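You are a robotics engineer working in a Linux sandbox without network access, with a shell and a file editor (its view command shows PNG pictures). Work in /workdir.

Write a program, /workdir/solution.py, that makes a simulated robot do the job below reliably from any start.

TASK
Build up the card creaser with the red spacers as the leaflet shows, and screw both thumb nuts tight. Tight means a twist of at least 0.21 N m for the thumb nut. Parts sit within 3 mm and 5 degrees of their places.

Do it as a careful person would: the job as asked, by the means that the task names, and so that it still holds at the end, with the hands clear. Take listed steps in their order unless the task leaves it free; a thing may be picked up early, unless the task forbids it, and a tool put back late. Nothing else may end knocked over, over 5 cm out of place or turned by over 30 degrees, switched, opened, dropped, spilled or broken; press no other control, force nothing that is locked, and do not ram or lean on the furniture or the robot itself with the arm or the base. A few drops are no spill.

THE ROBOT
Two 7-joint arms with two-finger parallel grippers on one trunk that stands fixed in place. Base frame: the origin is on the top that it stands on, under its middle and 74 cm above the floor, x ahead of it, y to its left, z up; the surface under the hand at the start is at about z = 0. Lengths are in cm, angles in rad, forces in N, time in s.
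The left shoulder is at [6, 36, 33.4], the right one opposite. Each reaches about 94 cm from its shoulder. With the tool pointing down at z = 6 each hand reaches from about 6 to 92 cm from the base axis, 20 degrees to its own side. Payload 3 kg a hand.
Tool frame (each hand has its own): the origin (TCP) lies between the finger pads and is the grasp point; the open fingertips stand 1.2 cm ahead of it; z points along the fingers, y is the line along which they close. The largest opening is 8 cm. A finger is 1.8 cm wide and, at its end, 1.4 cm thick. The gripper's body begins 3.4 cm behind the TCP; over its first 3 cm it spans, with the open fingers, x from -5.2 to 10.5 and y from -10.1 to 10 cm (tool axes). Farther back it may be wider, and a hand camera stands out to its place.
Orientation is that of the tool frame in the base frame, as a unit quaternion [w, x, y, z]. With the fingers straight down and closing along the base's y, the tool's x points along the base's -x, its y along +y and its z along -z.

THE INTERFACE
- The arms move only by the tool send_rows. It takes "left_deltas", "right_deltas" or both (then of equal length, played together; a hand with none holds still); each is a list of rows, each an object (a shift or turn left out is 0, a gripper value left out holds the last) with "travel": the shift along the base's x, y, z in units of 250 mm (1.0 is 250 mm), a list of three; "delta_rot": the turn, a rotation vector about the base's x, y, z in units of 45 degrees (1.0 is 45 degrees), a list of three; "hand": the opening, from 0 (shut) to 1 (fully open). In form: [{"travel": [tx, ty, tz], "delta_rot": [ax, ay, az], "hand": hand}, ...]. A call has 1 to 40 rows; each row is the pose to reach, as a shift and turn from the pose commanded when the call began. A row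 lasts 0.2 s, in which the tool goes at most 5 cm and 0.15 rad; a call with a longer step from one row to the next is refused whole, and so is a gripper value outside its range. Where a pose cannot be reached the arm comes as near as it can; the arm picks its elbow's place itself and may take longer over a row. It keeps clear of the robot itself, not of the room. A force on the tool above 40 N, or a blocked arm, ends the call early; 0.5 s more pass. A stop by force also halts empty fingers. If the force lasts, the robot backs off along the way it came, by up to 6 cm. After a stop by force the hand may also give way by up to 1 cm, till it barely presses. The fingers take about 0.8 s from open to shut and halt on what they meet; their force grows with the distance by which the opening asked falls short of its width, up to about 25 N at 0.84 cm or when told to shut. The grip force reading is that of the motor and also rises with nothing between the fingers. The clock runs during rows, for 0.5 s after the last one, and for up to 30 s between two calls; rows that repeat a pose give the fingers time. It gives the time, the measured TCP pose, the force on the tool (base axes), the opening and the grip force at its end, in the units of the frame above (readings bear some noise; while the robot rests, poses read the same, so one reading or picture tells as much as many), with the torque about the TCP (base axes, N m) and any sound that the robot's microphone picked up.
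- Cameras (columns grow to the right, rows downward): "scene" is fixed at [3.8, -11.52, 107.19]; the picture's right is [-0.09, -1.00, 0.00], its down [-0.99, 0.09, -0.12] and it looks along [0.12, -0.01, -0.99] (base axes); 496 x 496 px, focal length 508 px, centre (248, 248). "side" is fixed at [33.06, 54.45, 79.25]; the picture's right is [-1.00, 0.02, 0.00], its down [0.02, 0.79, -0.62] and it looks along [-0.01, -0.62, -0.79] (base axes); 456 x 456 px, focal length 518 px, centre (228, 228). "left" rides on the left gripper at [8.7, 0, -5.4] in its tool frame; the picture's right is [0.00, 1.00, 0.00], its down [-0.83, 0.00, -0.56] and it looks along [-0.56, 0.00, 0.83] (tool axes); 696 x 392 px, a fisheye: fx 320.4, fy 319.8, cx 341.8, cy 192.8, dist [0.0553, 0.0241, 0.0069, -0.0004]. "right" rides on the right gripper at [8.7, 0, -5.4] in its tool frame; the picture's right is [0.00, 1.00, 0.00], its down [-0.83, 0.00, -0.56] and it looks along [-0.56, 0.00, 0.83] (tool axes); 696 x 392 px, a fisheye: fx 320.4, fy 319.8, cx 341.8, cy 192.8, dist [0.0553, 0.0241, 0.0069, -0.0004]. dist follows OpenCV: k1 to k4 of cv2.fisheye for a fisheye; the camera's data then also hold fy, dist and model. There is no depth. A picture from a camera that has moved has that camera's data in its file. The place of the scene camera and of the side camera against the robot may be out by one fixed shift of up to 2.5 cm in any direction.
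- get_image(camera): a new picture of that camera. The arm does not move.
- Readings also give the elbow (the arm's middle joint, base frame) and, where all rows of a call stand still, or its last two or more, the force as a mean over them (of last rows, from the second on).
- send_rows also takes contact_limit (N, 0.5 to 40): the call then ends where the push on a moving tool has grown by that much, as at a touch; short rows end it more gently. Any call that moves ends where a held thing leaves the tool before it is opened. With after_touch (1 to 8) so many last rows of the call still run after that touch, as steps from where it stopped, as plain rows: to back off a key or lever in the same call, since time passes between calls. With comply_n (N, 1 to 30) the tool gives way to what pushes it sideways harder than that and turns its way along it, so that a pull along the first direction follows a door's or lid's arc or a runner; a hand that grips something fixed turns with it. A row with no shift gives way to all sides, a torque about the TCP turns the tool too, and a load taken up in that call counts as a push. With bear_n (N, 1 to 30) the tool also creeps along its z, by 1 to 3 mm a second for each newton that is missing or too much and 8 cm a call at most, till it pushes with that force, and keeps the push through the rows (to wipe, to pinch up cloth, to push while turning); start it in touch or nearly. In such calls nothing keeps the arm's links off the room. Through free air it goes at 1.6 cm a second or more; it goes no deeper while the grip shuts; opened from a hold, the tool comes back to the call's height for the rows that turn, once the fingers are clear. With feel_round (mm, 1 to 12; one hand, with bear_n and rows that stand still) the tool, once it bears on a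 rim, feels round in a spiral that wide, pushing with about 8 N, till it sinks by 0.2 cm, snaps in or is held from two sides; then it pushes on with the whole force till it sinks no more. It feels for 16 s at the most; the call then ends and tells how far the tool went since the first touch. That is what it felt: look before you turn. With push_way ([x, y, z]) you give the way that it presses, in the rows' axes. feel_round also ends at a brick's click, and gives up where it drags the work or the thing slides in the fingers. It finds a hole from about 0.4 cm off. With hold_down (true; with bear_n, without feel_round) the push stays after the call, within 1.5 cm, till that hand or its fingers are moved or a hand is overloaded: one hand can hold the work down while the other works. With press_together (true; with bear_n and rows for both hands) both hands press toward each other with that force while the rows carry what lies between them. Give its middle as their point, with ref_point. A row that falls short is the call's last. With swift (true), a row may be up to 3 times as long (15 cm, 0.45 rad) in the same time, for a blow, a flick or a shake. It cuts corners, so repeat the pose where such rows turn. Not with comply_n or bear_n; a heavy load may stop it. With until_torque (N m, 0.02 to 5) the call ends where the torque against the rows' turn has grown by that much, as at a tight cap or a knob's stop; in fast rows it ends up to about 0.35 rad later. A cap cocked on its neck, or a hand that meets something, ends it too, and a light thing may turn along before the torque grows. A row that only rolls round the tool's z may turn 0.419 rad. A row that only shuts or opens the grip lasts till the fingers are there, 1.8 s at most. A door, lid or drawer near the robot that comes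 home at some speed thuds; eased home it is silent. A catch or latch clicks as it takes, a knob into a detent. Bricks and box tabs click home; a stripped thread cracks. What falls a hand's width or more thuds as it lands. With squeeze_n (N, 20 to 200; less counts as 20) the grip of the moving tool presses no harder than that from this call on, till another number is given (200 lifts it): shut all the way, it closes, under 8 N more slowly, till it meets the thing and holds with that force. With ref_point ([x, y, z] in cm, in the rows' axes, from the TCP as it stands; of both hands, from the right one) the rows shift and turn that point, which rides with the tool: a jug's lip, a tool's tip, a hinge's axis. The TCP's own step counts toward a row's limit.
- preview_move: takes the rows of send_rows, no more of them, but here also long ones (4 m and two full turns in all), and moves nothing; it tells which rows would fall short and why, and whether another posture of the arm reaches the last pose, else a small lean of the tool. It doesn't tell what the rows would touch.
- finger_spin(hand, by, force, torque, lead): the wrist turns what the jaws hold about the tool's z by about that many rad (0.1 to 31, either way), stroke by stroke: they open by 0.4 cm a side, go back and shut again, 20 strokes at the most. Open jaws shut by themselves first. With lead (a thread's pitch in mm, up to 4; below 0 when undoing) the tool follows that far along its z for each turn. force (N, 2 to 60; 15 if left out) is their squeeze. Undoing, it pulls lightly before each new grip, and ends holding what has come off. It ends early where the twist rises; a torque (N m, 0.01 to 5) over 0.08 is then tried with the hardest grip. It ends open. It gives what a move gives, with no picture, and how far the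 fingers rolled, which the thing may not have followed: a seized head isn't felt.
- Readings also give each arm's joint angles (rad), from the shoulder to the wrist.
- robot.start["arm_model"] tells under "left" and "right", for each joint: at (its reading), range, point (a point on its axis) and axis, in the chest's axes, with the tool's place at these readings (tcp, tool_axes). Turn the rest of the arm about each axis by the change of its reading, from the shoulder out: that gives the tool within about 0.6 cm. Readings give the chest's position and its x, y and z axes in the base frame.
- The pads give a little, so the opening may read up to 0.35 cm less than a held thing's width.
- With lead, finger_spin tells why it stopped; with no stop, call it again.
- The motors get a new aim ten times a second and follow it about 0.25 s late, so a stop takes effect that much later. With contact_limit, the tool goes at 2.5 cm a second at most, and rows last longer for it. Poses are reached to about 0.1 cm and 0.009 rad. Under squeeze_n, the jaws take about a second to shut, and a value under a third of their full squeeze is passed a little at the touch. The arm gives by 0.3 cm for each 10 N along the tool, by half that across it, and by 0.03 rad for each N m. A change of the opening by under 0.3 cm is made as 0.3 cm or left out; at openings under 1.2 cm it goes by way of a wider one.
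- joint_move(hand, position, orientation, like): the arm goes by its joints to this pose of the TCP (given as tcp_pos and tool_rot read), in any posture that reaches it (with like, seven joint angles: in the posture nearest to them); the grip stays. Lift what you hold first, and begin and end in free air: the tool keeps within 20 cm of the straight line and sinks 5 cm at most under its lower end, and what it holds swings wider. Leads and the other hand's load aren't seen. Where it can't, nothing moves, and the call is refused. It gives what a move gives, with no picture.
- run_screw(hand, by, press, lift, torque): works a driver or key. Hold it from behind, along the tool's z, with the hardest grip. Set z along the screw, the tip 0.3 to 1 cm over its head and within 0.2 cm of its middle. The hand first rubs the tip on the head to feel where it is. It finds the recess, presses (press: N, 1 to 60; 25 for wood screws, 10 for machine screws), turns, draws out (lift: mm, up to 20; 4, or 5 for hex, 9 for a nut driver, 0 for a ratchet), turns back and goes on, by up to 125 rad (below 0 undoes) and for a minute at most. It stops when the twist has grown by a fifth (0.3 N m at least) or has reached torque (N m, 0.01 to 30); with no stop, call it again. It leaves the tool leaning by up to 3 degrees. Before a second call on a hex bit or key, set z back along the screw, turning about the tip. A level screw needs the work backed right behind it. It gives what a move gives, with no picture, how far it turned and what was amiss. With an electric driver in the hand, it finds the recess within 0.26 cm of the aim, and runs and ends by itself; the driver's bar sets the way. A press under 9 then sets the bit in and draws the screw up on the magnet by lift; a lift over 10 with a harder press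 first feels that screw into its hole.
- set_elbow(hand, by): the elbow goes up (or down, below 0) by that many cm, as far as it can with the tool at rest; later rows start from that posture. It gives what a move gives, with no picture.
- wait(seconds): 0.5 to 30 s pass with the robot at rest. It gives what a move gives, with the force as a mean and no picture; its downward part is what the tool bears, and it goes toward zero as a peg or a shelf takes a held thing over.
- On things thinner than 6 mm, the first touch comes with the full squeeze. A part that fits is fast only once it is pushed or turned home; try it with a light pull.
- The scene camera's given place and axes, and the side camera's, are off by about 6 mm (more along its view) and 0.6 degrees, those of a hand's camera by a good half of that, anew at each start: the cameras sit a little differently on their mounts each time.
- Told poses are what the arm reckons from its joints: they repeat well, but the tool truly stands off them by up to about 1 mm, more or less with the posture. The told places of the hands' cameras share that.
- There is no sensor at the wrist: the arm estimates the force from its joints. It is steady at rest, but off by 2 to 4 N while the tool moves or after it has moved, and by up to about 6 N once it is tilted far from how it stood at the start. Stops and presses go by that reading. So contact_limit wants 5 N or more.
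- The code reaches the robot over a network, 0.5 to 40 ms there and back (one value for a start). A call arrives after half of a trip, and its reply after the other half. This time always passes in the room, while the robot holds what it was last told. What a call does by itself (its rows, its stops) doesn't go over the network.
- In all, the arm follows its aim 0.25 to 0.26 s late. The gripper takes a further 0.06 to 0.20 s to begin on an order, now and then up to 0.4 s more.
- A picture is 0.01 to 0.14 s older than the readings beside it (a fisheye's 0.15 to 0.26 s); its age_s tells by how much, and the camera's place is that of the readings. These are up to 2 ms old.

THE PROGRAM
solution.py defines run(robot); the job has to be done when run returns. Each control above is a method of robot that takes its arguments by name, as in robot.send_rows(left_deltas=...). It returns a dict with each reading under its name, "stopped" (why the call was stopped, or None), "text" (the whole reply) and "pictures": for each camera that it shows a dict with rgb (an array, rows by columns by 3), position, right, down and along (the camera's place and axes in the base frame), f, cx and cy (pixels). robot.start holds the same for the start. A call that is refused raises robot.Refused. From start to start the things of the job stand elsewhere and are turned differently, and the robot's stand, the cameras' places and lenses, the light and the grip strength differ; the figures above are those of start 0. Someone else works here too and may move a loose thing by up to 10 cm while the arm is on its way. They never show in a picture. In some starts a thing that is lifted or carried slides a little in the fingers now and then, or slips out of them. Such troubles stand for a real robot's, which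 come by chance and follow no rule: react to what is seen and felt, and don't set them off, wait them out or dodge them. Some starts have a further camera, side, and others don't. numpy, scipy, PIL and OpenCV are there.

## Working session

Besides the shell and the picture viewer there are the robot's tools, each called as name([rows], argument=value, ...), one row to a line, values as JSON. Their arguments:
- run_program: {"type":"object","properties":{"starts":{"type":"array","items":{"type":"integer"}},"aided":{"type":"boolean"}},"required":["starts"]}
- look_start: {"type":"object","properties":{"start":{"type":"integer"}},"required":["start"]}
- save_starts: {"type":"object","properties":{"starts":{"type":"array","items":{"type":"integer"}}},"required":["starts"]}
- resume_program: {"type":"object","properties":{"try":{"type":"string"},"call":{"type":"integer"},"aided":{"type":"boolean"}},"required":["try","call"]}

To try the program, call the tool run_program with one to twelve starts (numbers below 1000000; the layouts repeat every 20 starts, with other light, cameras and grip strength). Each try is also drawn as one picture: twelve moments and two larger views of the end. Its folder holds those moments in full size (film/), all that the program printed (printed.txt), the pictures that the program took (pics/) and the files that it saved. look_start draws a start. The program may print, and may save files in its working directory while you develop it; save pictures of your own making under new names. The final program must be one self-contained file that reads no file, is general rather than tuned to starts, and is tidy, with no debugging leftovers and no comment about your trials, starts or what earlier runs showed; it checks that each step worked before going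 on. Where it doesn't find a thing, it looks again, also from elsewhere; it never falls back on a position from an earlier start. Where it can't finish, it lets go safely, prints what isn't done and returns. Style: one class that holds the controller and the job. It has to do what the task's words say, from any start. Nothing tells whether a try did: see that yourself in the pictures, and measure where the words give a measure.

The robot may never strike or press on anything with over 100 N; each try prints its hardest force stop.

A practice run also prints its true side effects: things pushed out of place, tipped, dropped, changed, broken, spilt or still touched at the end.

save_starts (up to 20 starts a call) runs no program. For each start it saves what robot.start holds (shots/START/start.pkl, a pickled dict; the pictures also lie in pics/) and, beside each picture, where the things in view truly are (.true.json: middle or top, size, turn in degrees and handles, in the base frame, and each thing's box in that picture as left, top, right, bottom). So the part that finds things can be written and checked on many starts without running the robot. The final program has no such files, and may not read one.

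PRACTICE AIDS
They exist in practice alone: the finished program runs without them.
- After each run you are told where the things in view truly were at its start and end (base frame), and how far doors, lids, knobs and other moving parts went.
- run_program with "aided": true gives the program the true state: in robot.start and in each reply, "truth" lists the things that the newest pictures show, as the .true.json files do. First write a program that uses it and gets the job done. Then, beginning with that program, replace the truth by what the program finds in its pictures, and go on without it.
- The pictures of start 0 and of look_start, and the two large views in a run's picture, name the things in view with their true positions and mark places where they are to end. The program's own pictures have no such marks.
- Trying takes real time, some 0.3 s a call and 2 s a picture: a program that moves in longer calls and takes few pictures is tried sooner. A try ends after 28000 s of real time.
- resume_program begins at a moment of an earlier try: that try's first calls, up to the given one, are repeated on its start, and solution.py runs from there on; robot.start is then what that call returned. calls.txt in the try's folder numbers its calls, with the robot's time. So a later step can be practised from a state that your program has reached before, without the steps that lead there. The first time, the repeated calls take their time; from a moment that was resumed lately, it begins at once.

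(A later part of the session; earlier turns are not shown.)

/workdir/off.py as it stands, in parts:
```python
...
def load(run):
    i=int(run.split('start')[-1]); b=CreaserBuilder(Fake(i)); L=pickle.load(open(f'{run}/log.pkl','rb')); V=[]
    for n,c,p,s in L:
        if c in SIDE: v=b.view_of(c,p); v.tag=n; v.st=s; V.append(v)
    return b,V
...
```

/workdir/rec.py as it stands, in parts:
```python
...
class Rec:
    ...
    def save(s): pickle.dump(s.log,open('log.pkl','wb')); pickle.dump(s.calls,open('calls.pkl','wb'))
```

run_program(starts=[211], aided=true)

```text
start 211: the program ran to its end; ended at 1122 s after 627 calls; force stops 0; side effects: none; picture: runs/049_start211/film.png
truly, at the start (base frame, cm): steel collar middle [36.8, 5.3, 0.6], turned 71.0 degrees; creasing wheel middle [5.9, 14.2, 0.8], turned -52.0 degrees; long spacer middle [32.4, 19.4, 2.4], turned -1.0 degrees; creasing wheel middle [35.7, -4.4, 0.8], turned 109.0 degrees; steel collar middle [10.9, 2.1, 0.6], turned -26.0 degrees; steel collar middle [12.9, -4.9, 0.6], turned 96.0 degrees; rubber roller middle [27.5, -24.8, 0.8], turned -136.0 degrees; long spacer middle [17.3, -15.8, 2.4], turned 104.0 degrees; rubber roller middle [37.6, -17.2, 0.8], turned 37.0 degrees; steel collar middle [14.0, -23.3, 0.6], turned 11.0 degrees; shaft bridge middle [9.8, -12.6, 0.5], turned 134.0 degrees; thumb nut middle [36.6, 34.8, 0.9], turned -138.0 degrees; thumb nut middle [16.7, 11.0, 0.9], turned -165.0 degrees; creaser leaflet middle [55.9, -2.7, 13.3], turned -89.0 degrees
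truly, at the end (base frame, cm): steel collar middle [23.5, -5.9, 2.0], turned 25.0 degrees; creasing wheel middle [23.5, -0.2, 9.8], turned -66.0 degrees; long spacer middle [23.5, -5.9, 6.6], turned -15.0 degrees; creasing wheel middle [23.5, -0.2, 3.4], turned 80.0 degrees; steel collar middle [23.5, -0.1, 11.2], turned -145.0 degrees; steel collar middle [23.5, -0.1, 2.0], turned 156.0 degrees; rubber roller middle [23.5, -5.8, 9.8], turned -122.0 degrees; long spacer middle [23.5, -0.2, 6.6], turned 104.0 degrees; rubber roller middle [23.5, -5.8, 3.4], turned -23.0 degrees; steel collar middle [23.5, -5.9, 11.2], turned 27.0 degrees; shaft bridge middle [23.5, -2.9, 12.4], turned 90.0 degrees; thumb nut middle [23.5, -5.9, 13.8], turned 111.0 degrees; thumb nut middle [23.5, -0.2, 13.8], turned 97.0 degrees
[627] The creaser is built and both nuts are tight.
real 880 s
```

```bash
cd /workdir; cat > solution.py <<'E'
import pickle
def run(robot):
    s=robot.start
    print(s.get('stopped')); print(s.get('text','')[:900])
E
```

```text
(no output)
```

resume_program(try="048_start211", call=588)

```text
start 211: the program ran to its end; ended at 955 s after 0 calls; force stops 1, the hardest at 40 N; side effects: crease nut is still touched; picture: runs/050_start211/film.png
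truly, at the start (base frame, cm): steel collar middle [36.8, 5.3, 0.6], turned 71.0 degrees; creasing wheel middle [5.9, 14.2, 0.8], turned -52.0 degrees; long spacer middle [32.4, 19.4, 2.4], turned -1.0 degrees; creasing wheel middle [35.7, -4.4, 0.8], turned 109.0 degrees; steel collar middle [10.9, 2.1, 0.6], turned -26.0 degrees; steel collar middle [12.9, -4.9, 0.6], turned 96.0 degrees; rubber roller middle [27.5, -24.8, 0.8], turned -136.0 degrees; long spacer middle [17.3, -15.8, 2.4], turned 104.0 degrees; rubber roller middle [37.6, -17.2, 0.8], turned 37.0 degrees; steel collar middle [14.0, -23.3, 0.6], turned 11.0 degrees; shaft bridge middle [9.8, -12.6, 0.5], turned 134.0 degrees; thumb nut middle [36.6, 34.8, 0.9], turned -138.0 degrees; thumb nut middle [16.7, 11.0, 0.9], turned -165.0 degrees; creaser leaflet middle [55.9, -2.7, 13.3], turned -89.0 degrees
truly, at the end (base frame, cm): steel collar middle [23.5, -5.9, 2.0], turned 27.0 degrees; creasing wheel middle [23.5, -0.1, 9.8], turned -6.0 degrees; long spacer middle [23.5, -5.8, 6.6], turned -16.0 degrees; creasing wheel middle [23.5, -0.2, 3.4], turned 76.0 degrees; steel collar middle [23.5, -0.1, 11.2], turned -169.0 degrees; steel collar middle [23.5, -0.1, 2.0], turned 156.0 degrees; rubber roller middle [23.5, -5.8, 9.8], turned -121.0 degrees; long spacer middle [23.5, -0.2, 6.6], turned 105.0 degrees; rubber roller middle [23.5, -5.9, 3.4], turned -29.0 degrees; steel collar middle [23.5, -5.8, 11.2], turned 27.0 degrees; shaft bridge middle [23.5, -3.0, 12.4], turned -90.0 degrees; thumb nut middle [36.6, 34.8, 0.9], turned -138.0 degrees; thumb nut middle [23.5, -0.1, 13.8], turned 100.0 degrees; short spacer middle [25.0, 29.0, 1.6], turned -90.0 degrees; creaser leaflet middle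 [55.9, -2.7, 13.3], turned -89.0 degrees; short spacer middle [25.0, -35.0, 1.6], turned -90.0 degrees
None
t: 954.5
left_tcp_pos: [37.01, 43.95, 46.0]
left_tool_rot: [-0.001, 0.001, 1.0, 0.001]
left_force: [0.0, 0.9, -0.9]
left_torque: [-0.17, -0.04, -0.03]
left_opening: 4.02
left_grip_force: 0.0
left_joint angles: [-0.253, -0.759, 0.002, 2.423, 0.0, 1.48, -0.253]
left_elbow: [-9.29, 31.99, 61.99]
right_tcp_pos: [23.54, -0.06, 14.51]
right_tool_rot: [0.002, -0.448, 0.894, 0.002]
right_force: [0.7, 2.3, 1.6]
right_torque: [-0.4, -0.27, 0.09]
right_opening: 2.67
right_grip_force: 35.7
right_joint angles: [0.339, -0.096, 0.806, 2.73, 0.152, 0.476, 0.08]
right_elbow: [6.49, -29.47, 65.38]
right joints allow a turn about the tool's z of: [2.618, -3.665]
chest position: [0.01, 0.0, 33.4]
chest axes: [[1.0, 0.0, 0.0], [0.0, 1.0, 0.0], [0.0, 0.0, 1.0]]
stops so far: 1, the hardest at 40 N
```

```bash
cd /workdir; cp solution.py peek.py; cp final4.py solution.py
```

```text
(no output)
```

```bash
cd /workdir; cp peek.py solution.py
```

```text
(no output)
```

resume_program(try="048_start211", call=360)

```text
start 211: the program ran to its end; ended at 520 s after 0 calls; force stops 0; side effects: none; picture: runs/051_start211/film.png
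truly, at the start (base frame, cm): steel collar middle [36.8, 5.3, 0.6], turned 71.0 degrees; creasing wheel middle [5.9, 14.2, 0.8], turned -52.0 degrees; long spacer middle [32.4, 19.4, 2.4], turned -1.0 degrees; creasing wheel middle [35.7, -4.4, 0.8], turned 109.0 degrees; steel collar middle [10.9, 2.1, 0.6], turned -26.0 degrees; steel collar middle [12.9, -4.9, 0.6], turned 96.0 degrees; rubber roller middle [27.5, -24.8, 0.8], turned -136.0 degrees; long spacer middle [17.3, -15.8, 2.4], turned 104.0 degrees; rubber roller middle [37.6, -17.2, 0.8], turned 37.0 degrees; steel collar middle [14.0, -23.3, 0.6], turned 11.0 degrees; shaft bridge middle [9.8, -12.6, 0.5], turned 134.0 degrees; thumb nut middle [36.6, 34.8, 0.9], turned -138.0 degrees; thumb nut middle [16.7, 11.0, 0.9], turned -165.0 degrees; creaser leaflet middle [55.9, -2.7, 13.3], turned -89.0 degrees
truly, at the end (base frame, cm): steel collar middle [23.5, -5.9, 2.0], turned 27.0 degrees; creasing wheel middle [29.5, 15.1, 0.8], turned 10.0 degrees; long spacer middle [23.5, -5.8, 6.6], turned -16.0 degrees; creasing wheel middle [23.5, -0.2, 3.4], turned 76.0 degrees; steel collar middle [21.3, 20.9, 0.6], turned -160.0 degrees; steel collar middle [23.5, -0.1, 2.0], turned 156.0 degrees; rubber roller middle [27.5, -24.8, 0.8], turned -136.0 degrees; long spacer middle [23.5, -0.2, 6.6], turned 105.0 degrees; rubber roller middle [23.5, -5.9, 3.4], turned -29.0 degrees; steel collar middle [14.0, -23.3, 0.6], turned 11.0 degrees; shaft bridge middle [9.8, -12.6, 0.5], turned 134.0 degrees; thumb nut middle [36.6, 34.8, 0.9], turned -138.0 degrees; thumb nut middle [16.7, 11.0, 0.9], turned -165.0 degrees; short spacer middle [25.0, 29.0, 1.6], turned -90.0 degrees; creaser leaflet middle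 [55.9, -2.7, 13.3], turned -89.0 degrees
None
t: 519.9
left_tcp_pos: [36.98, 43.96, 46.06]
left_tool_rot: [0.001, 0.0, 1.0, 0.0]
left_force: [1.2, 1.2, 0.4]
left_torque: [-0.06, 0.11, -0.07]
left_opening: 3.56
left_grip_force: 0.0
left_joint angles: [-0.258, -0.761, 0.005, 2.423, 0.003, 1.48, -0.257]
left_elbow: [-9.29, 31.89, 61.99]
right_tcp_pos: [31.92, 19.19, 6.58]
right_tool_rot: [-0.332, -0.463, 0.799, -0.192]
right_force: [1.1, -1.6, 0.2]
right_torque: [0.0, -0.09, 0.03]
right_opening: 6.59
right_grip_force: 0.1
right_joint angles: [1.087, 1.122, 0.047, 0.979, 0.012, 1.826, 0.073]
right_elbow: [20.59, -7.37, 39.68]
right joints allow a turn about the tool's z of: [2.269, -4.014]
chest position: [0.01, 0.0, 33.4]
chest axes: [[1.0, 0.0, 0.0], [0.0, 1.0, 0.0], [0.0, 0.0, 1.0]]
```

```bash
cd /workdir; cp final4.py solution.py; python3 - <<'E'
from PIL import Image
def sheet(fs,out):
    ims=[Image.open(f).convert('RGB') for f in fs]
    W=Image.new('RGB',(696*2,392*((len(ims)+1)//2)))
    for i,im in enumerate(ims): W.paste(im,(696*(i%2),392*(i//2)))
    W.save(out)
p='runs/048_start211/pics/'
sheet([p+f+'.png' for f in ['382_right','386_right','389_right','392_right','402_right','409_right']],'/tmp/s1.png')
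E
```

```text
(no output)
```

View /tmp/s1.png

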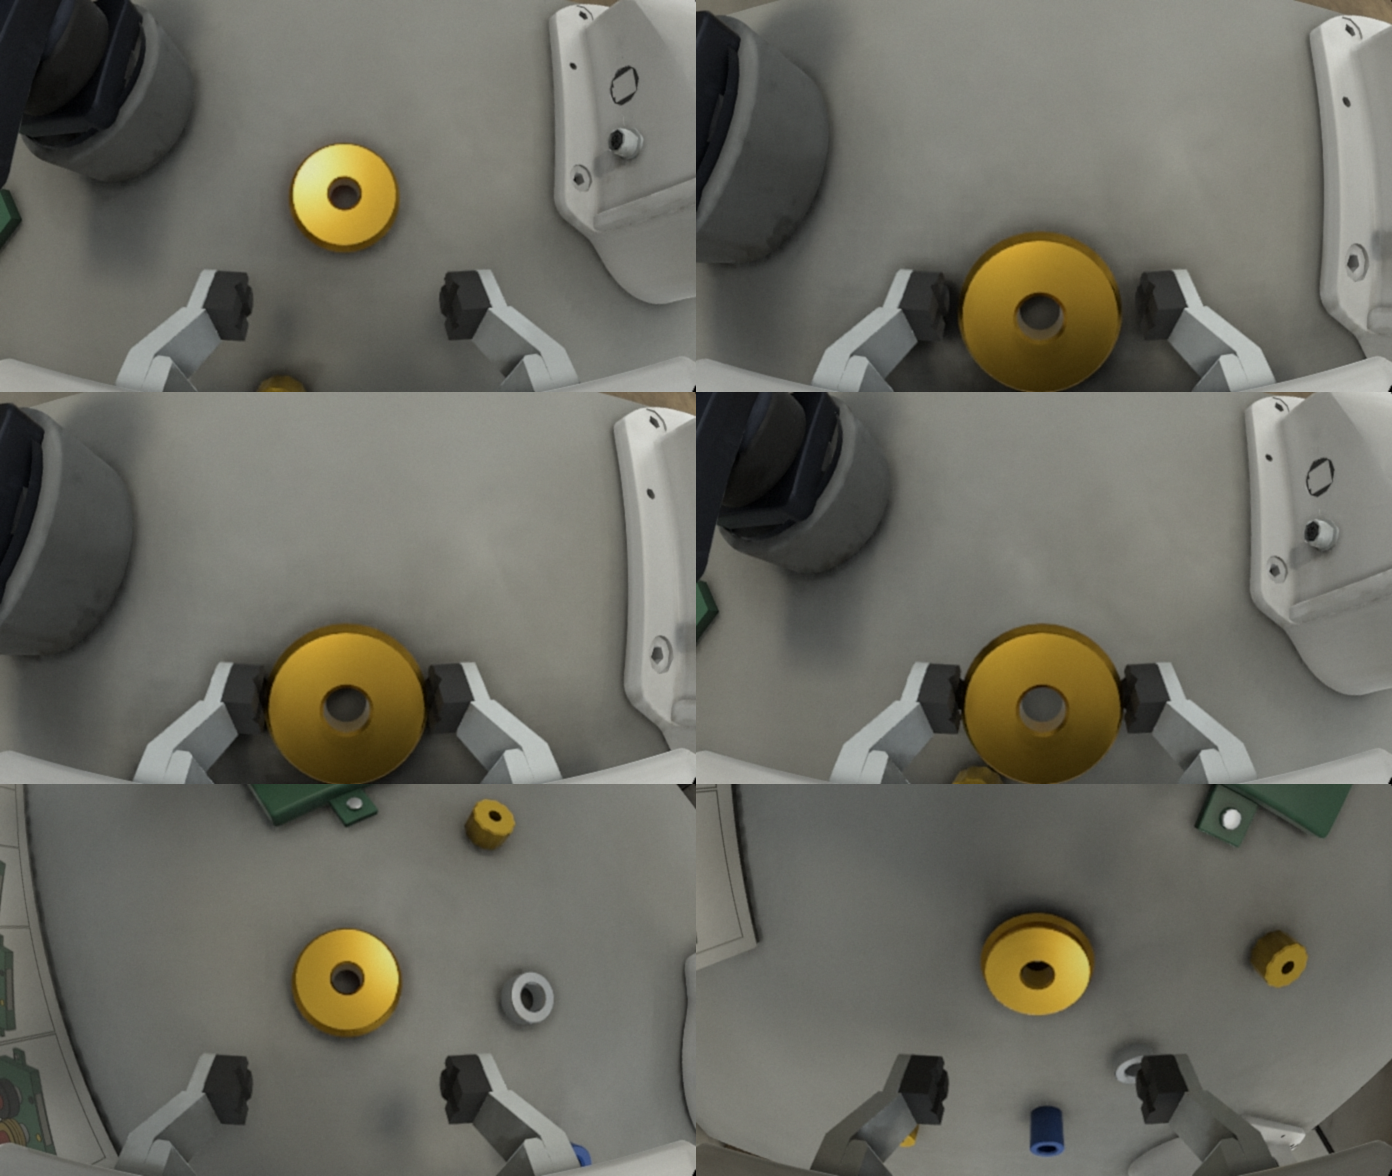

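```bash
cd /workdir; cp peek.py solution.py
```

```text
(no output)
```

resume_program(try="048_start211", call=403)

```text
start 211: the program ran to its end; ended at 579 s after 0 calls; force stops 0; side effects: crease roller is still touched; picture: runs/052_start211/film.png
truly, at the start (base frame, cm): steel collar middle [36.8, 5.3, 0.6], turned 71.0 degrees; creasing wheel middle [5.9, 14.2, 0.8], turned -52.0 degrees; long spacer middle [32.4, 19.4, 2.4], turned -1.0 degrees; creasing wheel middle [35.7, -4.4, 0.8], turned 109.0 degrees; steel collar middle [10.9, 2.1, 0.6], turned -26.0 degrees; steel collar middle [12.9, -4.9, 0.6], turned 96.0 degrees; rubber roller middle [27.5, -24.8, 0.8], turned -136.0 degrees; long spacer middle [17.3, -15.8, 2.4], turned 104.0 degrees; rubber roller middle [37.6, -17.2, 0.8], turned 37.0 degrees; steel collar middle [14.0, -23.3, 0.6], turned 11.0 degrees; shaft bridge middle [9.8, -12.6, 0.5], turned 134.0 degrees; thumb nut middle [36.6, 34.8, 0.9], turned -138.0 degrees; thumb nut middle [16.7, 11.0, 0.9], turned -165.0 degrees; creaser leaflet middle [55.9, -2.7, 13.3], turned -89.0 degrees
truly, at the end (base frame, cm): creasing wheel middle [23.5, -0.1, 9.8], turned -6.0 degrees; long spacer middle [23.5, -5.8, 6.6], turned -16.0 degrees; creasing wheel middle [23.5, -0.2, 3.4], turned 76.0 degrees; steel collar middle [21.3, 20.9, 0.6], turned -160.0 degrees; rubber roller middle [27.6, -24.8, 0.8], turned -136.0 degrees; long spacer middle [23.5, -0.2, 6.6], turned 105.0 degrees; rubber roller middle [23.5, -5.9, 3.4], turned -29.0 degrees; steel collar middle [14.0, -23.3, 0.6], turned 11.0 degrees; shaft bridge middle [9.8, -12.6, 0.5], turned 134.0 degrees; thumb nut middle [36.6, 34.8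, 0.9], turned -138.0 degrees; thumb nut middle [16.7, 11.0, 0.9], turned -165.0 degrees; short spacer middle [25.0, -35.0, 1.6], turned -90.0 degrees; creaser leaflet middle [55.9, -2.7, 13.3], turned -89.0 degrees
None
t: 578.6
left_tcp_pos: [27.52, -24.76, 1.38]
left_tool_rot: [-0.001, 0.793, 0.609, 0.0]
left_force: [2.2, 2.0, -1.4]
left_mean force: [1.92, 1.94, -1.32]
left_torque: [-0.15, 0.04, 0.01]
left_opening: 5.54
left_grip_force: 37.4
left_joint angles: [1.196, 0.78, 0.035, 1.794, -0.045, 0.569, -0.572]
left_elbow: [16.0, 9.71, 50.0]
right_tcp_pos: [37.02, -44.02, 45.99]
right_tool_rot: [-0.002, 0.0, 1.0, -0.001]
right_force: [1.8, 0.2, -0.9]
right_mean force: [1.8, 0.17, -0.86]
right_torque: [0.07, 0.08, -0.04]
right_opening: 6.59
right_grip_force: 0.1
right_joint angles: [-0.257, -0.757, 0.005, 2.421, 0.0, 1.48, -0.255]
right_elbow: [-9.19, -32.01, 62.02]
left joints allow a turn about the tool's z of: [3.665, -3.142]
chest position: [0.01, 0.0, 33.4]
chest axes: [[1.0, 0.0, 0.0], [0.0, 1.0, 0.0], [0.0, 0.0, 1.0]]
```

```bash
cd /workdir; cp final4.py solution.py; python3 - <<'E'
from PIL import Image
def sheet(fs,out):
    ims=[Image.open(f).convert('RGB') for f in fs]
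    W=Image.new('RGB',(696*2,392*((len(ims)+1)//2)))
    for i,im in enumerate(ims): W.paste(im,(696*(i%2),392*(i//2)))
    W.save(out)
p='runs/048_start211/pics/'
sheet([p+f+'.png' for f in ['440_left','444_left','447_left','453_left']],'/tmp/s1.png')
E
```

```text
(no output)
```

View /tmp/s1.png

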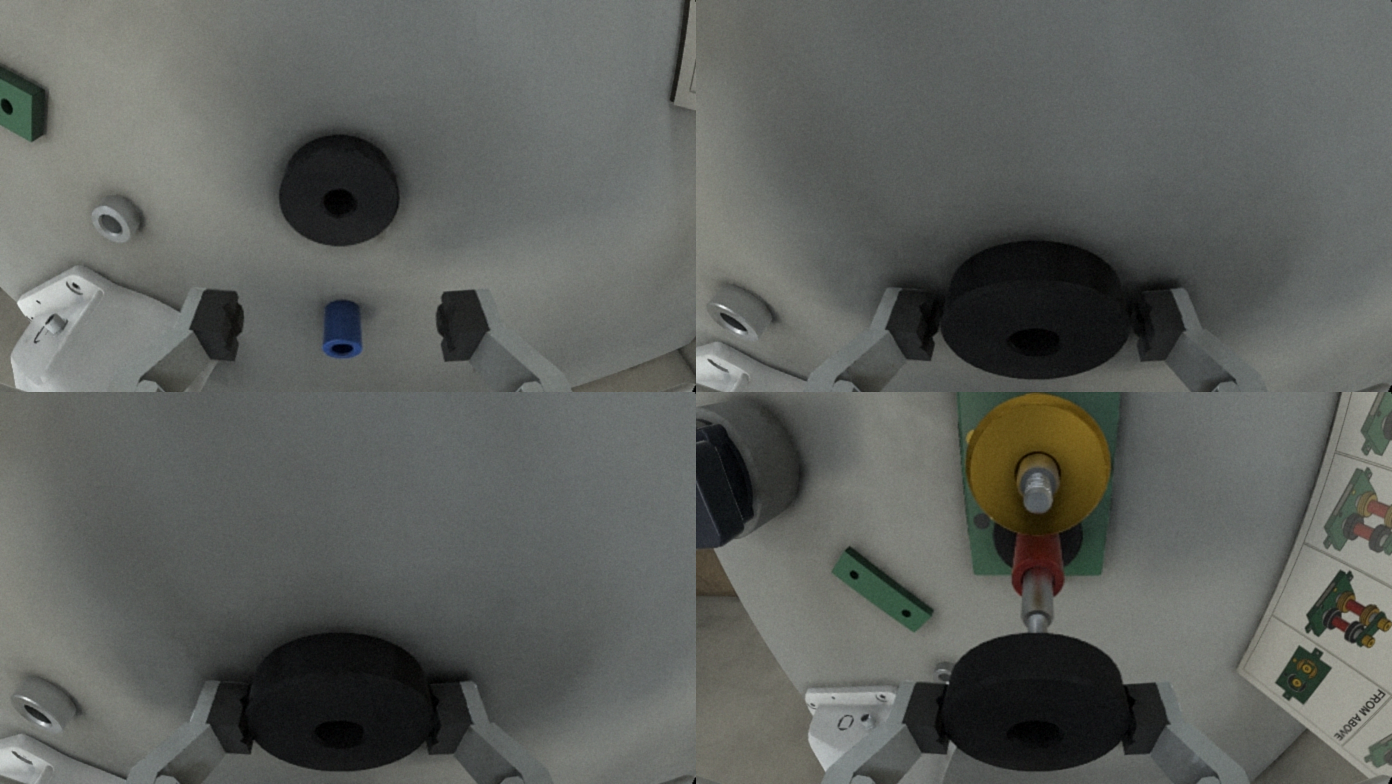

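```bash
cd /workdir; cp peek.py solution.py
```

```text
(no output)
```

resume_program(try="048_start211", call=579)

```text
start 211: the program ran to its end; ended at 805 s after 0 calls; force stops 0; side effects: crease nut is still touched; picture: runs/053_start211/film.png
truly, at the start (base frame, cm): steel collar middle [36.8, 5.3, 0.6], turned 71.0 degrees; creasing wheel middle [5.9, 14.2, 0.8], turned -52.0 degrees; long spacer middle [32.4, 19.4, 2.4], turned -1.0 degrees; creasing wheel middle [35.7, -4.4, 0.8], turned 109.0 degrees; steel collar middle [10.9, 2.1, 0.6], turned -26.0 degrees; steel collar middle [12.9, -4.9, 0.6], turned 96.0 degrees; rubber roller middle [27.5, -24.8, 0.8], turned -136.0 degrees; long spacer middle [17.3, -15.8, 2.4], turned 104.0 degrees; rubber roller middle [37.6, -17.2, 0.8], turned 37.0 degrees; steel collar middle [14.0, -23.3, 0.6], turned 11.0 degrees; shaft bridge middle [9.8, -12.6, 0.5], turned 134.0 degrees; thumb nut middle [36.6, 34.8, 0.9], turned -138.0 degrees; thumb nut middle [16.7, 11.0, 0.9], turned -165.0 degrees; creaser leaflet middle [55.9, -2.7, 13.3], turned -89.0 degrees
truly, at the end (base frame, cm): creasing wheel middle [23.5, -0.1, 9.8], turned -6.0 degrees; long spacer middle [23.5, -5.8, 6.6], turned -16.0 degrees; creasing wheel middle [23.5, -0.2, 3.4], turned 76.0 degrees; steel collar middle [23.5, -0.1, 11.2], turned -175.0 degrees; rubber roller middle [23.5, -5.8, 9.8], turned -126.0 degrees; long spacer middle [23.5, -0.2, 6.6], turned 105.0 degrees; rubber roller middle [23.5, -5.9, 3.4], turned -29.0 degrees; steel collar middle [23.5, -5.8, 11.2], turned 26.0 degrees; shaft bridge middle [23.5, -3.1, 12.4], turned -90.0 degrees; thumb nut middle [36.6, 34.8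, 0.9], turned -138.0 degrees; thumb nut middle [23.5, -0.2, 14.5], turned 150.0 degrees; short spacer middle [25.0, 29.0, 1.6], turned -90.0 degrees; creaser leaflet middle [55.9, -2.7, 13.3], turned -89.0 degrees; short spacer middle [25.0, -35.0, 1.6], turned -90.0 degrees
stopped in row 6 (right hand): the force on the tool changed by as much as was asked; the commanded pose now lies on the row's line, as far along as the tool got
t: 805.2
left_tcp_pos: [37.0, 43.97, 45.99]
left_tool_rot: [0.0, 0.002, 1.0, 0.0]
left_force: [0.2, 1.2, 0.0]
left_torque: [-0.04, -0.14, -0.15]
left_opening: 4.02
left_grip_force: 0.1
left_joint angles: [-0.253, -0.759, 0.002, 2.423, 0.0, 1.478, -0.257]
left_elbow: [-9.3, 32.01, 61.98]
right_tcp_pos: [23.42, -0.21, 15.33]
right_tool_rot: [-0.001, -0.382, 0.924, 0.0]
right_force: [-0.1, 2.1, 1.5]
right_torque: [-0.13, -0.05, -0.07]
right_opening: 2.65
right_grip_force: 37.4
right_joint angles: [1.023, -0.096, 0.099, 2.731, 0.019, 0.506, 0.319]
right_elbow: [8.01, -31.21, 65.58]
right joints allow a turn about the tool's z of: [1.745, -4.014]
chest position: [0.01, 0.0, 33.4]
chest axes: [[1.0, 0.0, 0.0], [0.0, 1.0, 0.0], [0.0, 0.0, 1.0]]
stopped in row 6 (right hand): the force on the tool changed by as much as was asked; the commanded pose now lies on the row's line, as far along as the
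```

```bash
cd /workdir; cp final4.py solution.py; grep -a -h "send_rows STOP" runs/04[1569]_start*/trace.txt | sed 's/.*STOP//' | cut -c1-45 | sed 's/[0-9.]\+/N/g' | sort | uniq -c | sort -rn | head; grep -a "STOP" runs/049_start211/trace.txt | cut -c1-220
```

```text
     41  stopped in row N (left hand): the force on t
     37  stopped in row N (left hand): the force on 
     28  stopped in row N (right hand): the force on 
     20  stopped in row N (right hand): the force on
[533 t697 r559]     send_rows STOP stopped in row 9 (right hand): the force on the tool changed by as muc [23.5  -0.18 15.33] [0.1, 0.7, 1.1]  open 2.65
[535 t701 r562]     send_rows STOP stopped in row 6 (right hand): the force on the tool changed by as muc [23.46 -0.17 15.31] [0.3, 0.4, 0.2]  open 2.65
[536 t763 r604]     finger_spin STOP None [23.52 -0.16 14.95] [0.2, 0.5, 1.0] 17.104 open 4.16
[537 t833 r655]     finger_spin STOP the twist at the wrist rose to the torque asked for [23.48 -0.2  14.65] [2.1, 1.9, 0.3] 14.87 open 4.16
[550 t875 r691]     finger_spin STOP the twist at the wrist rose to the torque asked for [23.47 -0.15 14.44] [0.9, 0.4, -0.1] 0.367 open 4.27
[600 t931 r740]     send_rows STOP stopped in row 10 (right hand): the force on the tool changed by as mu [23.48 -5.91 15.33] [0.4, 1.0, 0.8]  open 2.7
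[602 t935 r743]     send_rows STOP stopped in row 6 (right hand): the force on the tool changed by as muc [23.44 -5.89 15.31] [1.8, 1.1, 0.4]  open 2.7
[603 t1000 r783]     finger_spin STOP None [23.49 -5.85 14.94] [1.0, 0.0, 0.3] 17.977 open 4.21
[604 t1069 r833]     finger_spin STOP the twist at the wrist rose to the torque asked for [23.49 -5.86 14.72] [1.6, 1.3, 0.4] 14.085 open 4.27
[617 t1110 r871]     finger_spin STOP the twist at the wrist rose to the torque asked for [23.46 -5.87 14.56] [-0.6, 0.7, 2.1] 0.017 open 4.27
```

```bash
cd /workdir; cat > solution.py <<'E'
def run(robot):
    s=robot.start
    print([l for l in s.get('text','').split('\n') if not l.startswith(('left','chest'))])
E
cp solution.py peek.py
```

```text
(no output)
```

resume_program(try="048_start211", call=581)

```text
start 211: the program ran to its end; ended at 939 s after 0 calls; force stops 0; side effects: none; picture: runs/054_start211/film.png
truly, at the start (base frame, cm): steel collar middle [36.8, 5.3, 0.6], turned 71.0 degrees; creasing wheel middle [5.9, 14.2, 0.8], turned -52.0 degrees; long spacer middle [32.4, 19.4, 2.4], turned -1.0 degrees; creasing wheel middle [35.7, -4.4, 0.8], turned 109.0 degrees; steel collar middle [10.9, 2.1, 0.6], turned -26.0 degrees; steel collar middle [12.9, -4.9, 0.6], turned 96.0 degrees; rubber roller middle [27.5, -24.8, 0.8], turned -136.0 degrees; long spacer middle [17.3, -15.8, 2.4], turned 104.0 degrees; rubber roller middle [37.6, -17.2, 0.8], turned 37.0 degrees; steel collar middle [14.0, -23.3, 0.6], turned 11.0 degrees; shaft bridge middle [9.8, -12.6, 0.5], turned 134.0 degrees; thumb nut middle [36.6, 34.8, 0.9], turned -138.0 degrees; thumb nut middle [16.7, 11.0, 0.9], turned -165.0 degrees; creaser leaflet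 middle [55.9, -2.7, 13.3], turned -89.0 degrees
truly, at the end (base frame, cm): creasing wheel middle [23.5, -0.1, 9.8], turned -6.0 degrees; creasing wheel middle [23.5, -0.2, 3.4], turned 76.0 degrees; steel collar middle [23.5, -0.1, 11.2], turned -175.0 degrees; rubber roller middle [23.5, -5.8, 9.8], turned -126.0 degrees; long spacer middle [23.5, -0.2, 6.6], turned 105.0 degrees; rubber roller middle [23.5, -5.9, 3.4], turned -29.0 degrees; shaft bridge middle [23.5, -3.1, 12.4], turned -90.0 degrees; thumb nut middle [36.6, 34.8, 0.9], turned -138.0 degrees; thumb nut middle [23.5, -0.1, 13.8], turned 112.0 degrees; short spacer middle [25.0, 29.0, 1.6], turned -90.0 degrees; creaser leaflet middle [55.9, -2.7, 13.3], turned -89.0 degrees
['t: 939.1', 'right_tcp_pos: [23.5, -0.14, 14.61]', 'right_tool_rot: [-0.009, -0.556, 0.831, 0.008]', 'right_force: [0.4, 0.8, 0.4]', 'right_mean force: [0.37, 0.81, 0.35]', 'right_torque: [-0.21, -0.01, -0.32]', 'right_opening: 4.16', 'right_grip_force: 0.1', 'right_joint angles: [0.63, -0.077, 0.497, 2.724, 0.124, 0.496, -0.161]', 'right_elbow: [7.51, -30.01, 65.52]', 'fingers rolled: 14.87', 'strokes: 7', 'stopped: the twist at the wrist rose to the torque asked for']
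```

```bash
cd /workdir; cp final4.py solution.py
```

```text
(no output)
```

```bash
cd /workdir; cp peek.py solution.py
```

```text
(no output)
```

resume_program(try="048_start211", call=584)

```text
start 211: the program ran to its end; ended at 948 s after 0 calls; force stops 0; side effects: crease nut is still touched; picture: runs/055_start211/film.png
truly, at the start (base frame, cm): steel collar middle [36.8, 5.3, 0.6], turned 71.0 degrees; creasing wheel middle [5.9, 14.2, 0.8], turned -52.0 degrees; long spacer middle [32.4, 19.4, 2.4], turned -1.0 degrees; creasing wheel middle [35.7, -4.4, 0.8], turned 109.0 degrees; steel collar middle [10.9, 2.1, 0.6], turned -26.0 degrees; steel collar middle [12.9, -4.9, 0.6], turned 96.0 degrees; rubber roller middle [27.5, -24.8, 0.8], turned -136.0 degrees; long spacer middle [17.3, -15.8, 2.4], turned 104.0 degrees; rubber roller middle [37.6, -17.2, 0.8], turned 37.0 degrees; steel collar middle [14.0, -23.3, 0.6], turned 11.0 degrees; shaft bridge middle [9.8, -12.6, 0.5], turned 134.0 degrees; thumb nut middle [36.6, 34.8, 0.9], turned -138.0 degrees; thumb nut middle [16.7, 11.0, 0.9], turned -165.0 degrees; creaser leaflet middle [55.9, -2.7, 13.3], turned -89.0 degrees
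truly, at the end (base frame, cm): creasing wheel middle [23.5, -0.1, 9.8], turned -6.0 degrees; creasing wheel middle [23.5, -0.2, 3.4], turned 76.0 degrees; steel collar middle [23.5, -0.1, 11.2], turned -175.0 degrees; rubber roller middle [23.5, -5.8, 9.8], turned -126.0 degrees; long spacer middle [23.5, -0.2, 6.6], turned 105.0 degrees; rubber roller middle [23.5, -5.9, 3.4], turned -29.0 degrees; steel collar middle [23.5, -5.8, 11.2], turned 26.0 degrees; shaft bridge middle [23.5, -3.1, 12.4], turned -90.0 degrees; thumb nut middle [36.6, 34.8, 0.9], turned -138.0 degrees; thumb nut middle [23.5, -0.1, 13.8], turned 100.0 degrees; short spacer middle [25.0, 29.0, 1.6], turned -90.0 degrees; creaser leaflet middle [55.9, -2.7, 13.3], turned -89.0 degrees
['t: 947.9', 'right_tcp_pos: [23.49, -0.16, 14.67]', 'right_tool_rot: [0.001, -0.523, 0.853, 0.009]', 'right_force: [4.0, 0.1, 2.9]', 'right_torque: [-0.07, 0.06, 0.2]', 'right_opening: 2.7', 'right_grip_force: 37.4', 'right_joint angles: [0.62, -0.087, 0.515, 2.737, 0.126, 0.473, -0.079]', 'right_elbow: [7.31, -30.11, 65.48]', "right joints allow a turn about the tool's z of: [2.793, -3.491]"]
```

resume_program(try="048_start211", call=587)

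```text
start 211: the program ran to its end; ended at 952 s after 0 calls; force stops 0; side effects: crease nut is still touched; picture: runs/056_start211/film.png
truly, at the start (base frame, cm): steel collar middle [36.8, 5.3, 0.6], turned 71.0 degrees; creasing wheel middle [5.9, 14.2, 0.8], turned -52.0 degrees; long spacer middle [32.4, 19.4, 2.4], turned -1.0 degrees; creasing wheel middle [35.7, -4.4, 0.8], turned 109.0 degrees; steel collar middle [10.9, 2.1, 0.6], turned -26.0 degrees; steel collar middle [12.9, -4.9, 0.6], turned 96.0 degrees; rubber roller middle [27.5, -24.8, 0.8], turned -136.0 degrees; long spacer middle [17.3, -15.8, 2.4], turned 104.0 degrees; rubber roller middle [37.6, -17.2, 0.8], turned 37.0 degrees; steel collar middle [14.0, -23.3, 0.6], turned 11.0 degrees; shaft bridge middle [9.8, -12.6, 0.5], turned 134.0 degrees; thumb nut middle [36.6, 34.8, 0.9], turned -138.0 degrees; thumb nut middle [16.7, 11.0, 0.9], turned -165.0 degrees; creaser leaflet middle [55.9, -2.7, 13.3], turned -89.0 degrees
truly, at the end (base frame, cm): creasing wheel middle [23.5, -0.1, 9.8], turned -6.0 degrees; creasing wheel middle [23.5, -0.2, 3.4], turned 76.0 degrees; steel collar middle [23.5, -0.1, 11.2], turned -175.0 degrees; rubber roller middle [23.5, -5.8, 9.8], turned -126.0 degrees; long spacer middle [23.5, -0.2, 6.6], turned 105.0 degrees; rubber roller middle [23.5, -5.9, 3.4], turned -29.0 degrees; steel collar middle [23.5, -5.8, 11.2], turned 26.0 degrees; shaft bridge middle [23.5, -3.1, 12.4], turned -90.0 degrees; thumb nut middle [36.6, 34.8, 0.9], turned -138.0 degrees; thumb nut middle [23.5, -0.1, 13.8], turned 100.0 degrees; short spacer middle [25.0, 29.0, 1.6], turned -90.0 degrees; creaser leaflet middle [55.9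, -2.7, 13.3], turned -89.0 degrees
['t: 952.1', 'right_tcp_pos: [23.49, -0.15, 14.61]', 'right_tool_rot: [0.004, 0.853, -0.522, -0.009]', 'right_force: [4.6, 3.7, 0.4]', 'right_mean force: [2.06, 1.38, 0.47]', 'right_torque: [-0.07, -0.14, -0.18]', 'right_opening: 2.67', 'right_grip_force: 38.4', 'right_joint angles: [0.681, -0.077, 0.447, 2.726, 0.108, 0.492, -1.012]', 'right_elbow: [7.71, -30.11, 65.52]', "right joints allow a turn about the tool's z of: [3.142, -2.618]"]
```

```bash
cd /workdir; cp final4.py solution.py
```

```text
(no output)
```

```bash
cd /workdir; cp peek.py solution.py; wc -l runs/050_start211/calls.txt; diff <(cut -d' ' -f1-4 runs/053_start211/calls.txt) <(head -579 runs/048_start211/calls.txt | cut -d' ' -f1-4) | head -8; paste <(awk '{print $1,$2,$4}' runs/056_start211/calls.txt) <(awk '{print $2}' runs/048_start211/calls.txt) | awk 'NF==4{d=$2-$4; if (d-p>0.15||p-d>0.15) print $0, d; p=d}'
```

```text
588 runs/050_start211/calls.txt
443,579c443,579
< 443 636.7 s send_rows
< 444 637.4 s joint_move
< 445 638.4 s wait
< 446 638.4 s get_image
< 447 641.3 s joint_move
< 448 642.3 s wait
< 449 642.3 s get_image
584 947.9 send_rows	944.8 3.1
585 948.8 send_rows	945.9 2.9
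587 952.1 send_rows	948.9 3.2
```

```bash
cd /workdir; python3 - <<'E'
def L(r): return {int(l.split()[0]):(float(l.split()[1]),l.split()[3]) for l in open(f'runs/{r}_start211/calls.txt') if l.split()[0].isdigit()}
a=L('048')
for r in ('050','053'):
    b=L(r); p=0
    for n in sorted(b):
        d=b[n][0]-a[n][0]
        if abs(d-p)>.15: print(r,n,a[n],'orig dur %.1f'%(a[n][0]-a[n-1][0]),'replay dur %.1f'%(b[n][0]-b[n-1][0]))
        p=d
E
```

```text
053 443 (636.5, 'send_rows') orig dur 1.5 replay dur 1.7
053 454 (649.0, 'joint_move') orig dur 1.7 replay dur 2.4
053 456 (652.4, 'joint_move') orig dur 1.7 replay dur 2.4
053 484 (683.3, 'send_rows') orig dur 1.2 replay dur 1.0
053 503 (707.8, 'joint_move') orig dur 1.2 replay dur 1.9
053 504 (709.4, 'joint_move') orig dur 1.6 replay dur 1.8
053 521 (731.1, 'joint_move') orig dur 1.4 replay dur 1.7
053 558 (777.0, 'joint_move') orig dur 1.6 replay dur 2.4
053 560 (780.2, 'joint_move') orig dur 1.5 replay dur 2.3
053 577 (798.3, 'send_rows') orig dur 2.9 replay dur 2.5
053 579 (802.6, 'send_rows') orig dur 2.1 replay dur 1.7
```

resume_program(try="050_start211", call=587)

```text
start 211: the program ran to its end; ended at 952 s after 0 calls; force stops 0; side effects: crease nut is still touched; picture: runs/057_start211/film.png
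truly, at the start (base frame, cm): steel collar middle [36.8, 5.3, 0.6], turned 71.0 degrees; creasing wheel middle [5.9, 14.2, 0.8], turned -52.0 degrees; long spacer middle [32.4, 19.4, 2.4], turned -1.0 degrees; creasing wheel middle [35.7, -4.4, 0.8], turned 109.0 degrees; steel collar middle [10.9, 2.1, 0.6], turned -26.0 degrees; steel collar middle [12.9, -4.9, 0.6], turned 96.0 degrees; rubber roller middle [27.5, -24.8, 0.8], turned -136.0 degrees; long spacer middle [17.3, -15.8, 2.4], turned 104.0 degrees; rubber roller middle [37.6, -17.2, 0.8], turned 37.0 degrees; steel collar middle [14.0, -23.3, 0.6], turned 11.0 degrees; shaft bridge middle [9.8, -12.6, 0.5], turned 134.0 degrees; thumb nut middle [36.6, 34.8, 0.9], turned -138.0 degrees; thumb nut middle [16.7, 11.0, 0.9], turned -165.0 degrees; creaser leaflet middle [55.9, -2.7, 13.3], turned -89.0 degrees
truly, at the end (base frame, cm): creasing wheel middle [23.5, -0.1, 9.8], turned -6.0 degrees; creasing wheel middle [23.5, -0.2, 3.4], turned 76.0 degrees; steel collar middle [23.5, -0.1, 11.2], turned -175.0 degrees; rubber roller middle [23.5, -5.8, 9.8], turned -126.0 degrees; long spacer middle [23.5, -0.2, 6.6], turned 105.0 degrees; rubber roller middle [23.5, -5.9, 3.4], turned -29.0 degrees; steel collar middle [23.5, -5.8, 11.2], turned 26.0 degrees; shaft bridge middle [23.5, -3.1, 12.4], turned -90.0 degrees; thumb nut middle [36.6, 34.8, 0.9], turned -138.0 degrees; thumb nut middle [23.5, -0.1, 13.8], turned 100.0 degrees; short spacer middle [25.0, 29.0, 1.6], turned -90.0 degrees; creaser leaflet middle [55.9, -2.7, 13.3], turned -89.0 degrees
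['t: 952.1', 'right_tcp_pos: [23.49, -0.15, 14.61]', 'right_tool_rot: [0.004, 0.853, -0.522, -0.009]', 'right_force: [4.6, 3.7, 0.4]', 'right_mean force: [2.06, 1.38, 0.47]', 'right_torque: [-0.07, -0.14, -0.18]', 'right_opening: 2.67', 'right_grip_force: 38.4', 'right_joint angles: [0.681, -0.077, 0.447, 2.726, 0.108, 0.492, -1.012]', 'right_elbow: [7.71, -30.11, 65.52]', "right joints allow a turn about the tool's z of: [3.142, -2.618]"]
```

```bash
cd /workdir; cp final4.py solution.py
```

```text
(no output)
```

```bash
cd /workdir; cp peek.py solution.py
```

```text
(no output)
```

resume_program(try="048_start211", call=587, aided=true)

```text
start 211: the program ran to its end; ended at 952 s after 0 calls; force stops 0; side effects: crease nut is still touched; picture: runs/058_start211/film.png
truly, at the start (base frame, cm): steel collar middle [36.8, 5.3, 0.6], turned 71.0 degrees; creasing wheel middle [5.9, 14.2, 0.8], turned -52.0 degrees; long spacer middle [32.4, 19.4, 2.4], turned -1.0 degrees; creasing wheel middle [35.7, -4.4, 0.8], turned 109.0 degrees; steel collar middle [10.9, 2.1, 0.6], turned -26.0 degrees; steel collar middle [12.9, -4.9, 0.6], turned 96.0 degrees; rubber roller middle [27.5, -24.8, 0.8], turned -136.0 degrees; long spacer middle [17.3, -15.8, 2.4], turned 104.0 degrees; rubber roller middle [37.6, -17.2, 0.8], turned 37.0 degrees; steel collar middle [14.0, -23.3, 0.6], turned 11.0 degrees; shaft bridge middle [9.8, -12.6, 0.5], turned 134.0 degrees; thumb nut middle [36.6, 34.8, 0.9], turned -138.0 degrees; thumb nut middle [16.7, 11.0, 0.9], turned -165.0 degrees; creaser leaflet middle [55.9, -2.7, 13.3], turned -89.0 degrees
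truly, at the end (base frame, cm): creasing wheel middle [23.5, -0.1, 9.8], turned -6.0 degrees; creasing wheel middle [23.5, -0.2, 3.4], turned 76.0 degrees; steel collar middle [23.5, -0.1, 11.2], turned -175.0 degrees; rubber roller middle [23.5, -5.8, 9.8], turned -126.0 degrees; long spacer middle [23.5, -0.2, 6.6], turned 105.0 degrees; rubber roller middle [23.5, -5.9, 3.4], turned -29.0 degrees; steel collar middle [23.5, -5.8, 11.2], turned 26.0 degrees; shaft bridge middle [23.5, -3.1, 12.4], turned -90.0 degrees; thumb nut middle [36.6, 34.8, 0.9], turned -138.0 degrees; thumb nut middle [23.5, -0.1, 13.8], turned 100.0 degrees; short spacer middle [25.0, 29.0, 1.6], turned -90.0 degrees; creaser leaflet middle [55.9, -2.7, 13.3], turned -89.0 degrees
['t: 952.1', 'right_tcp_pos: [23.49, -0.15, 14.61]', 'right_tool_rot: [0.004, 0.853, -0.522, -0.009]', 'right_force: [4.6, 3.7, 0.4]', 'right_mean force: [2.06, 1.38, 0.47]', 'right_torque: [-0.07, -0.14, -0.18]', 'right_opening: 2.67', 'right_grip_force: 38.4', 'right_joint angles: [0.681, -0.077, 0.447, 2.726, 0.108, 0.492, -1.012]', 'right_elbow: [7.71, -30.11, 65.52]', "right joints allow a turn about the tool's z of: [3.142, -2.618]"]
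```

```bash
cd /workdir; cp final4.py solution.py
```

```text
(no output)
```

```bash
cd /workdir; python3 - <<'E'
import pickle,glob,re
for f in sorted(glob.glob('runs/0[34]*/calls.pkl')):
    try: C=pickle.load(open(f,'rb'))
    except Exception: continue
    prev=0; tp=0
    for n,(name,kw,r,dt) in enumerate(C,1):
        m=re.search(r'stops so far: (\d+).*',r.get('text',''))
        if m and int(m[1])>prev:
            prev=int(m[1]); print(f[5:-10],n,'/',len(C),name,{k:(len(v) if k.endswith('deltas') else v) for k,v in kw.items() if k not in('like','orientation')},str(r.get('stopped'))[:60],m[0],'dur %.1f'%(r.get('t',0)-tp))
        tp=r.get('t',tp)
E
python3 - <<'E'
import glob,collections
c=collections.Counter()
for f in glob.glob('/workdir/runs/04[278]_start*/calls.txt'):
    L=[l.split() for l in open(f)]; L=[(int(l[0]),float(l[1]),l[3]) for l in L]
    for i,l in enumerate(L):
        if l[2]=='finger_spin' and i+12<len(L) and all(x[2]=='send_rows' for x in L[i+1:i+13]):
            for k in (3,7,11):
                d=round(L[i+k][1]-L[i+k-1][1],1); c[d]+=1
                if d>5.35 or d<4.9: print(f,L[i+k],d)
print(c)
E
```

```text
034_start93 915 / 929 joint_move {'hand': 'left', 'position': [65.9664431124126, 50.406613655283294, 29.99934351121381]} stopped (left hand): the force on the tool passed its limit  stops so far: 1, the hardest at 40 N dur 2.3
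034_start93 917 / 929 joint_move {'hand': 'left', 'position': [65.9664431124126, 50.406613655283294, 29.99934351121381]} stopped (left hand): the force on the tool passed its limit  stops so far: 2, the hardest at 48 N dur 1.2
034_start93 919 / 929 joint_move {'hand': 'left', 'position': [64.78629156755545, 52.62249318374242, 18.48576638467738]} stopped (left hand): the force on the tool passed its limit  stops so far: 3, the hardest at 48 N dur 1.0
034_start93 921 / 929 joint_move {'hand': 'left', 'position': [64.82539225375993, 52.530676250982374, 18.221338196567647]} stopped (left hand): the force on the tool passed its limit  stops so far: 4, the hardest at 48 N dur 0.9
034_start93 923 / 929 joint_move {'hand': 'left', 'position': [64.82672805095484, 52.480716174738006, 18.060366222721512]} stopped (left hand): the force on the tool passed its limit  stops so far: 5, the hardest at 48 N dur 0.9
034_start93 925 / 929 joint_move {'hand': 'left', 'position': [64.83592010932114, 52.302165591053715, 17.848141248691615]} stopped (left hand): the force on the tool passed its limit  stops so far: 6, the hardest at 48 N dur 0.9
034_start93 927 / 929 joint_move {'hand': 'left', 'position': [64.84957804852692, 52.32611255201165, 17.76120716748456]} stopped (left hand): the force on the tool passed its limit  stops so far: 7, the hardest at 48 N dur 0.9
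041_start152 505 / 589 finger_spin {'hand': 'left', 'by': 4.0, 'lead': 1.25, 'torque': 0.26} the force on the tool passed its limit at 40 N (the readings stops so far: 1, the hardest at 40 N dur 7.1
/workdir/runs/048_start211/calls.txt (588, 954.5, 'send_rows') 5.6
/workdir/runs/048_start206/calls.txt (647, 1239.6, 'send_rows') 5.9
Counter({5.1: 155, 5.2: 53, 5.3: 2, 5.6: 1, 5.9: 1, 5.0: 1})
```

```bash
cd /workdir; diff solution.py final4.py && echo final
```

```text
final
```

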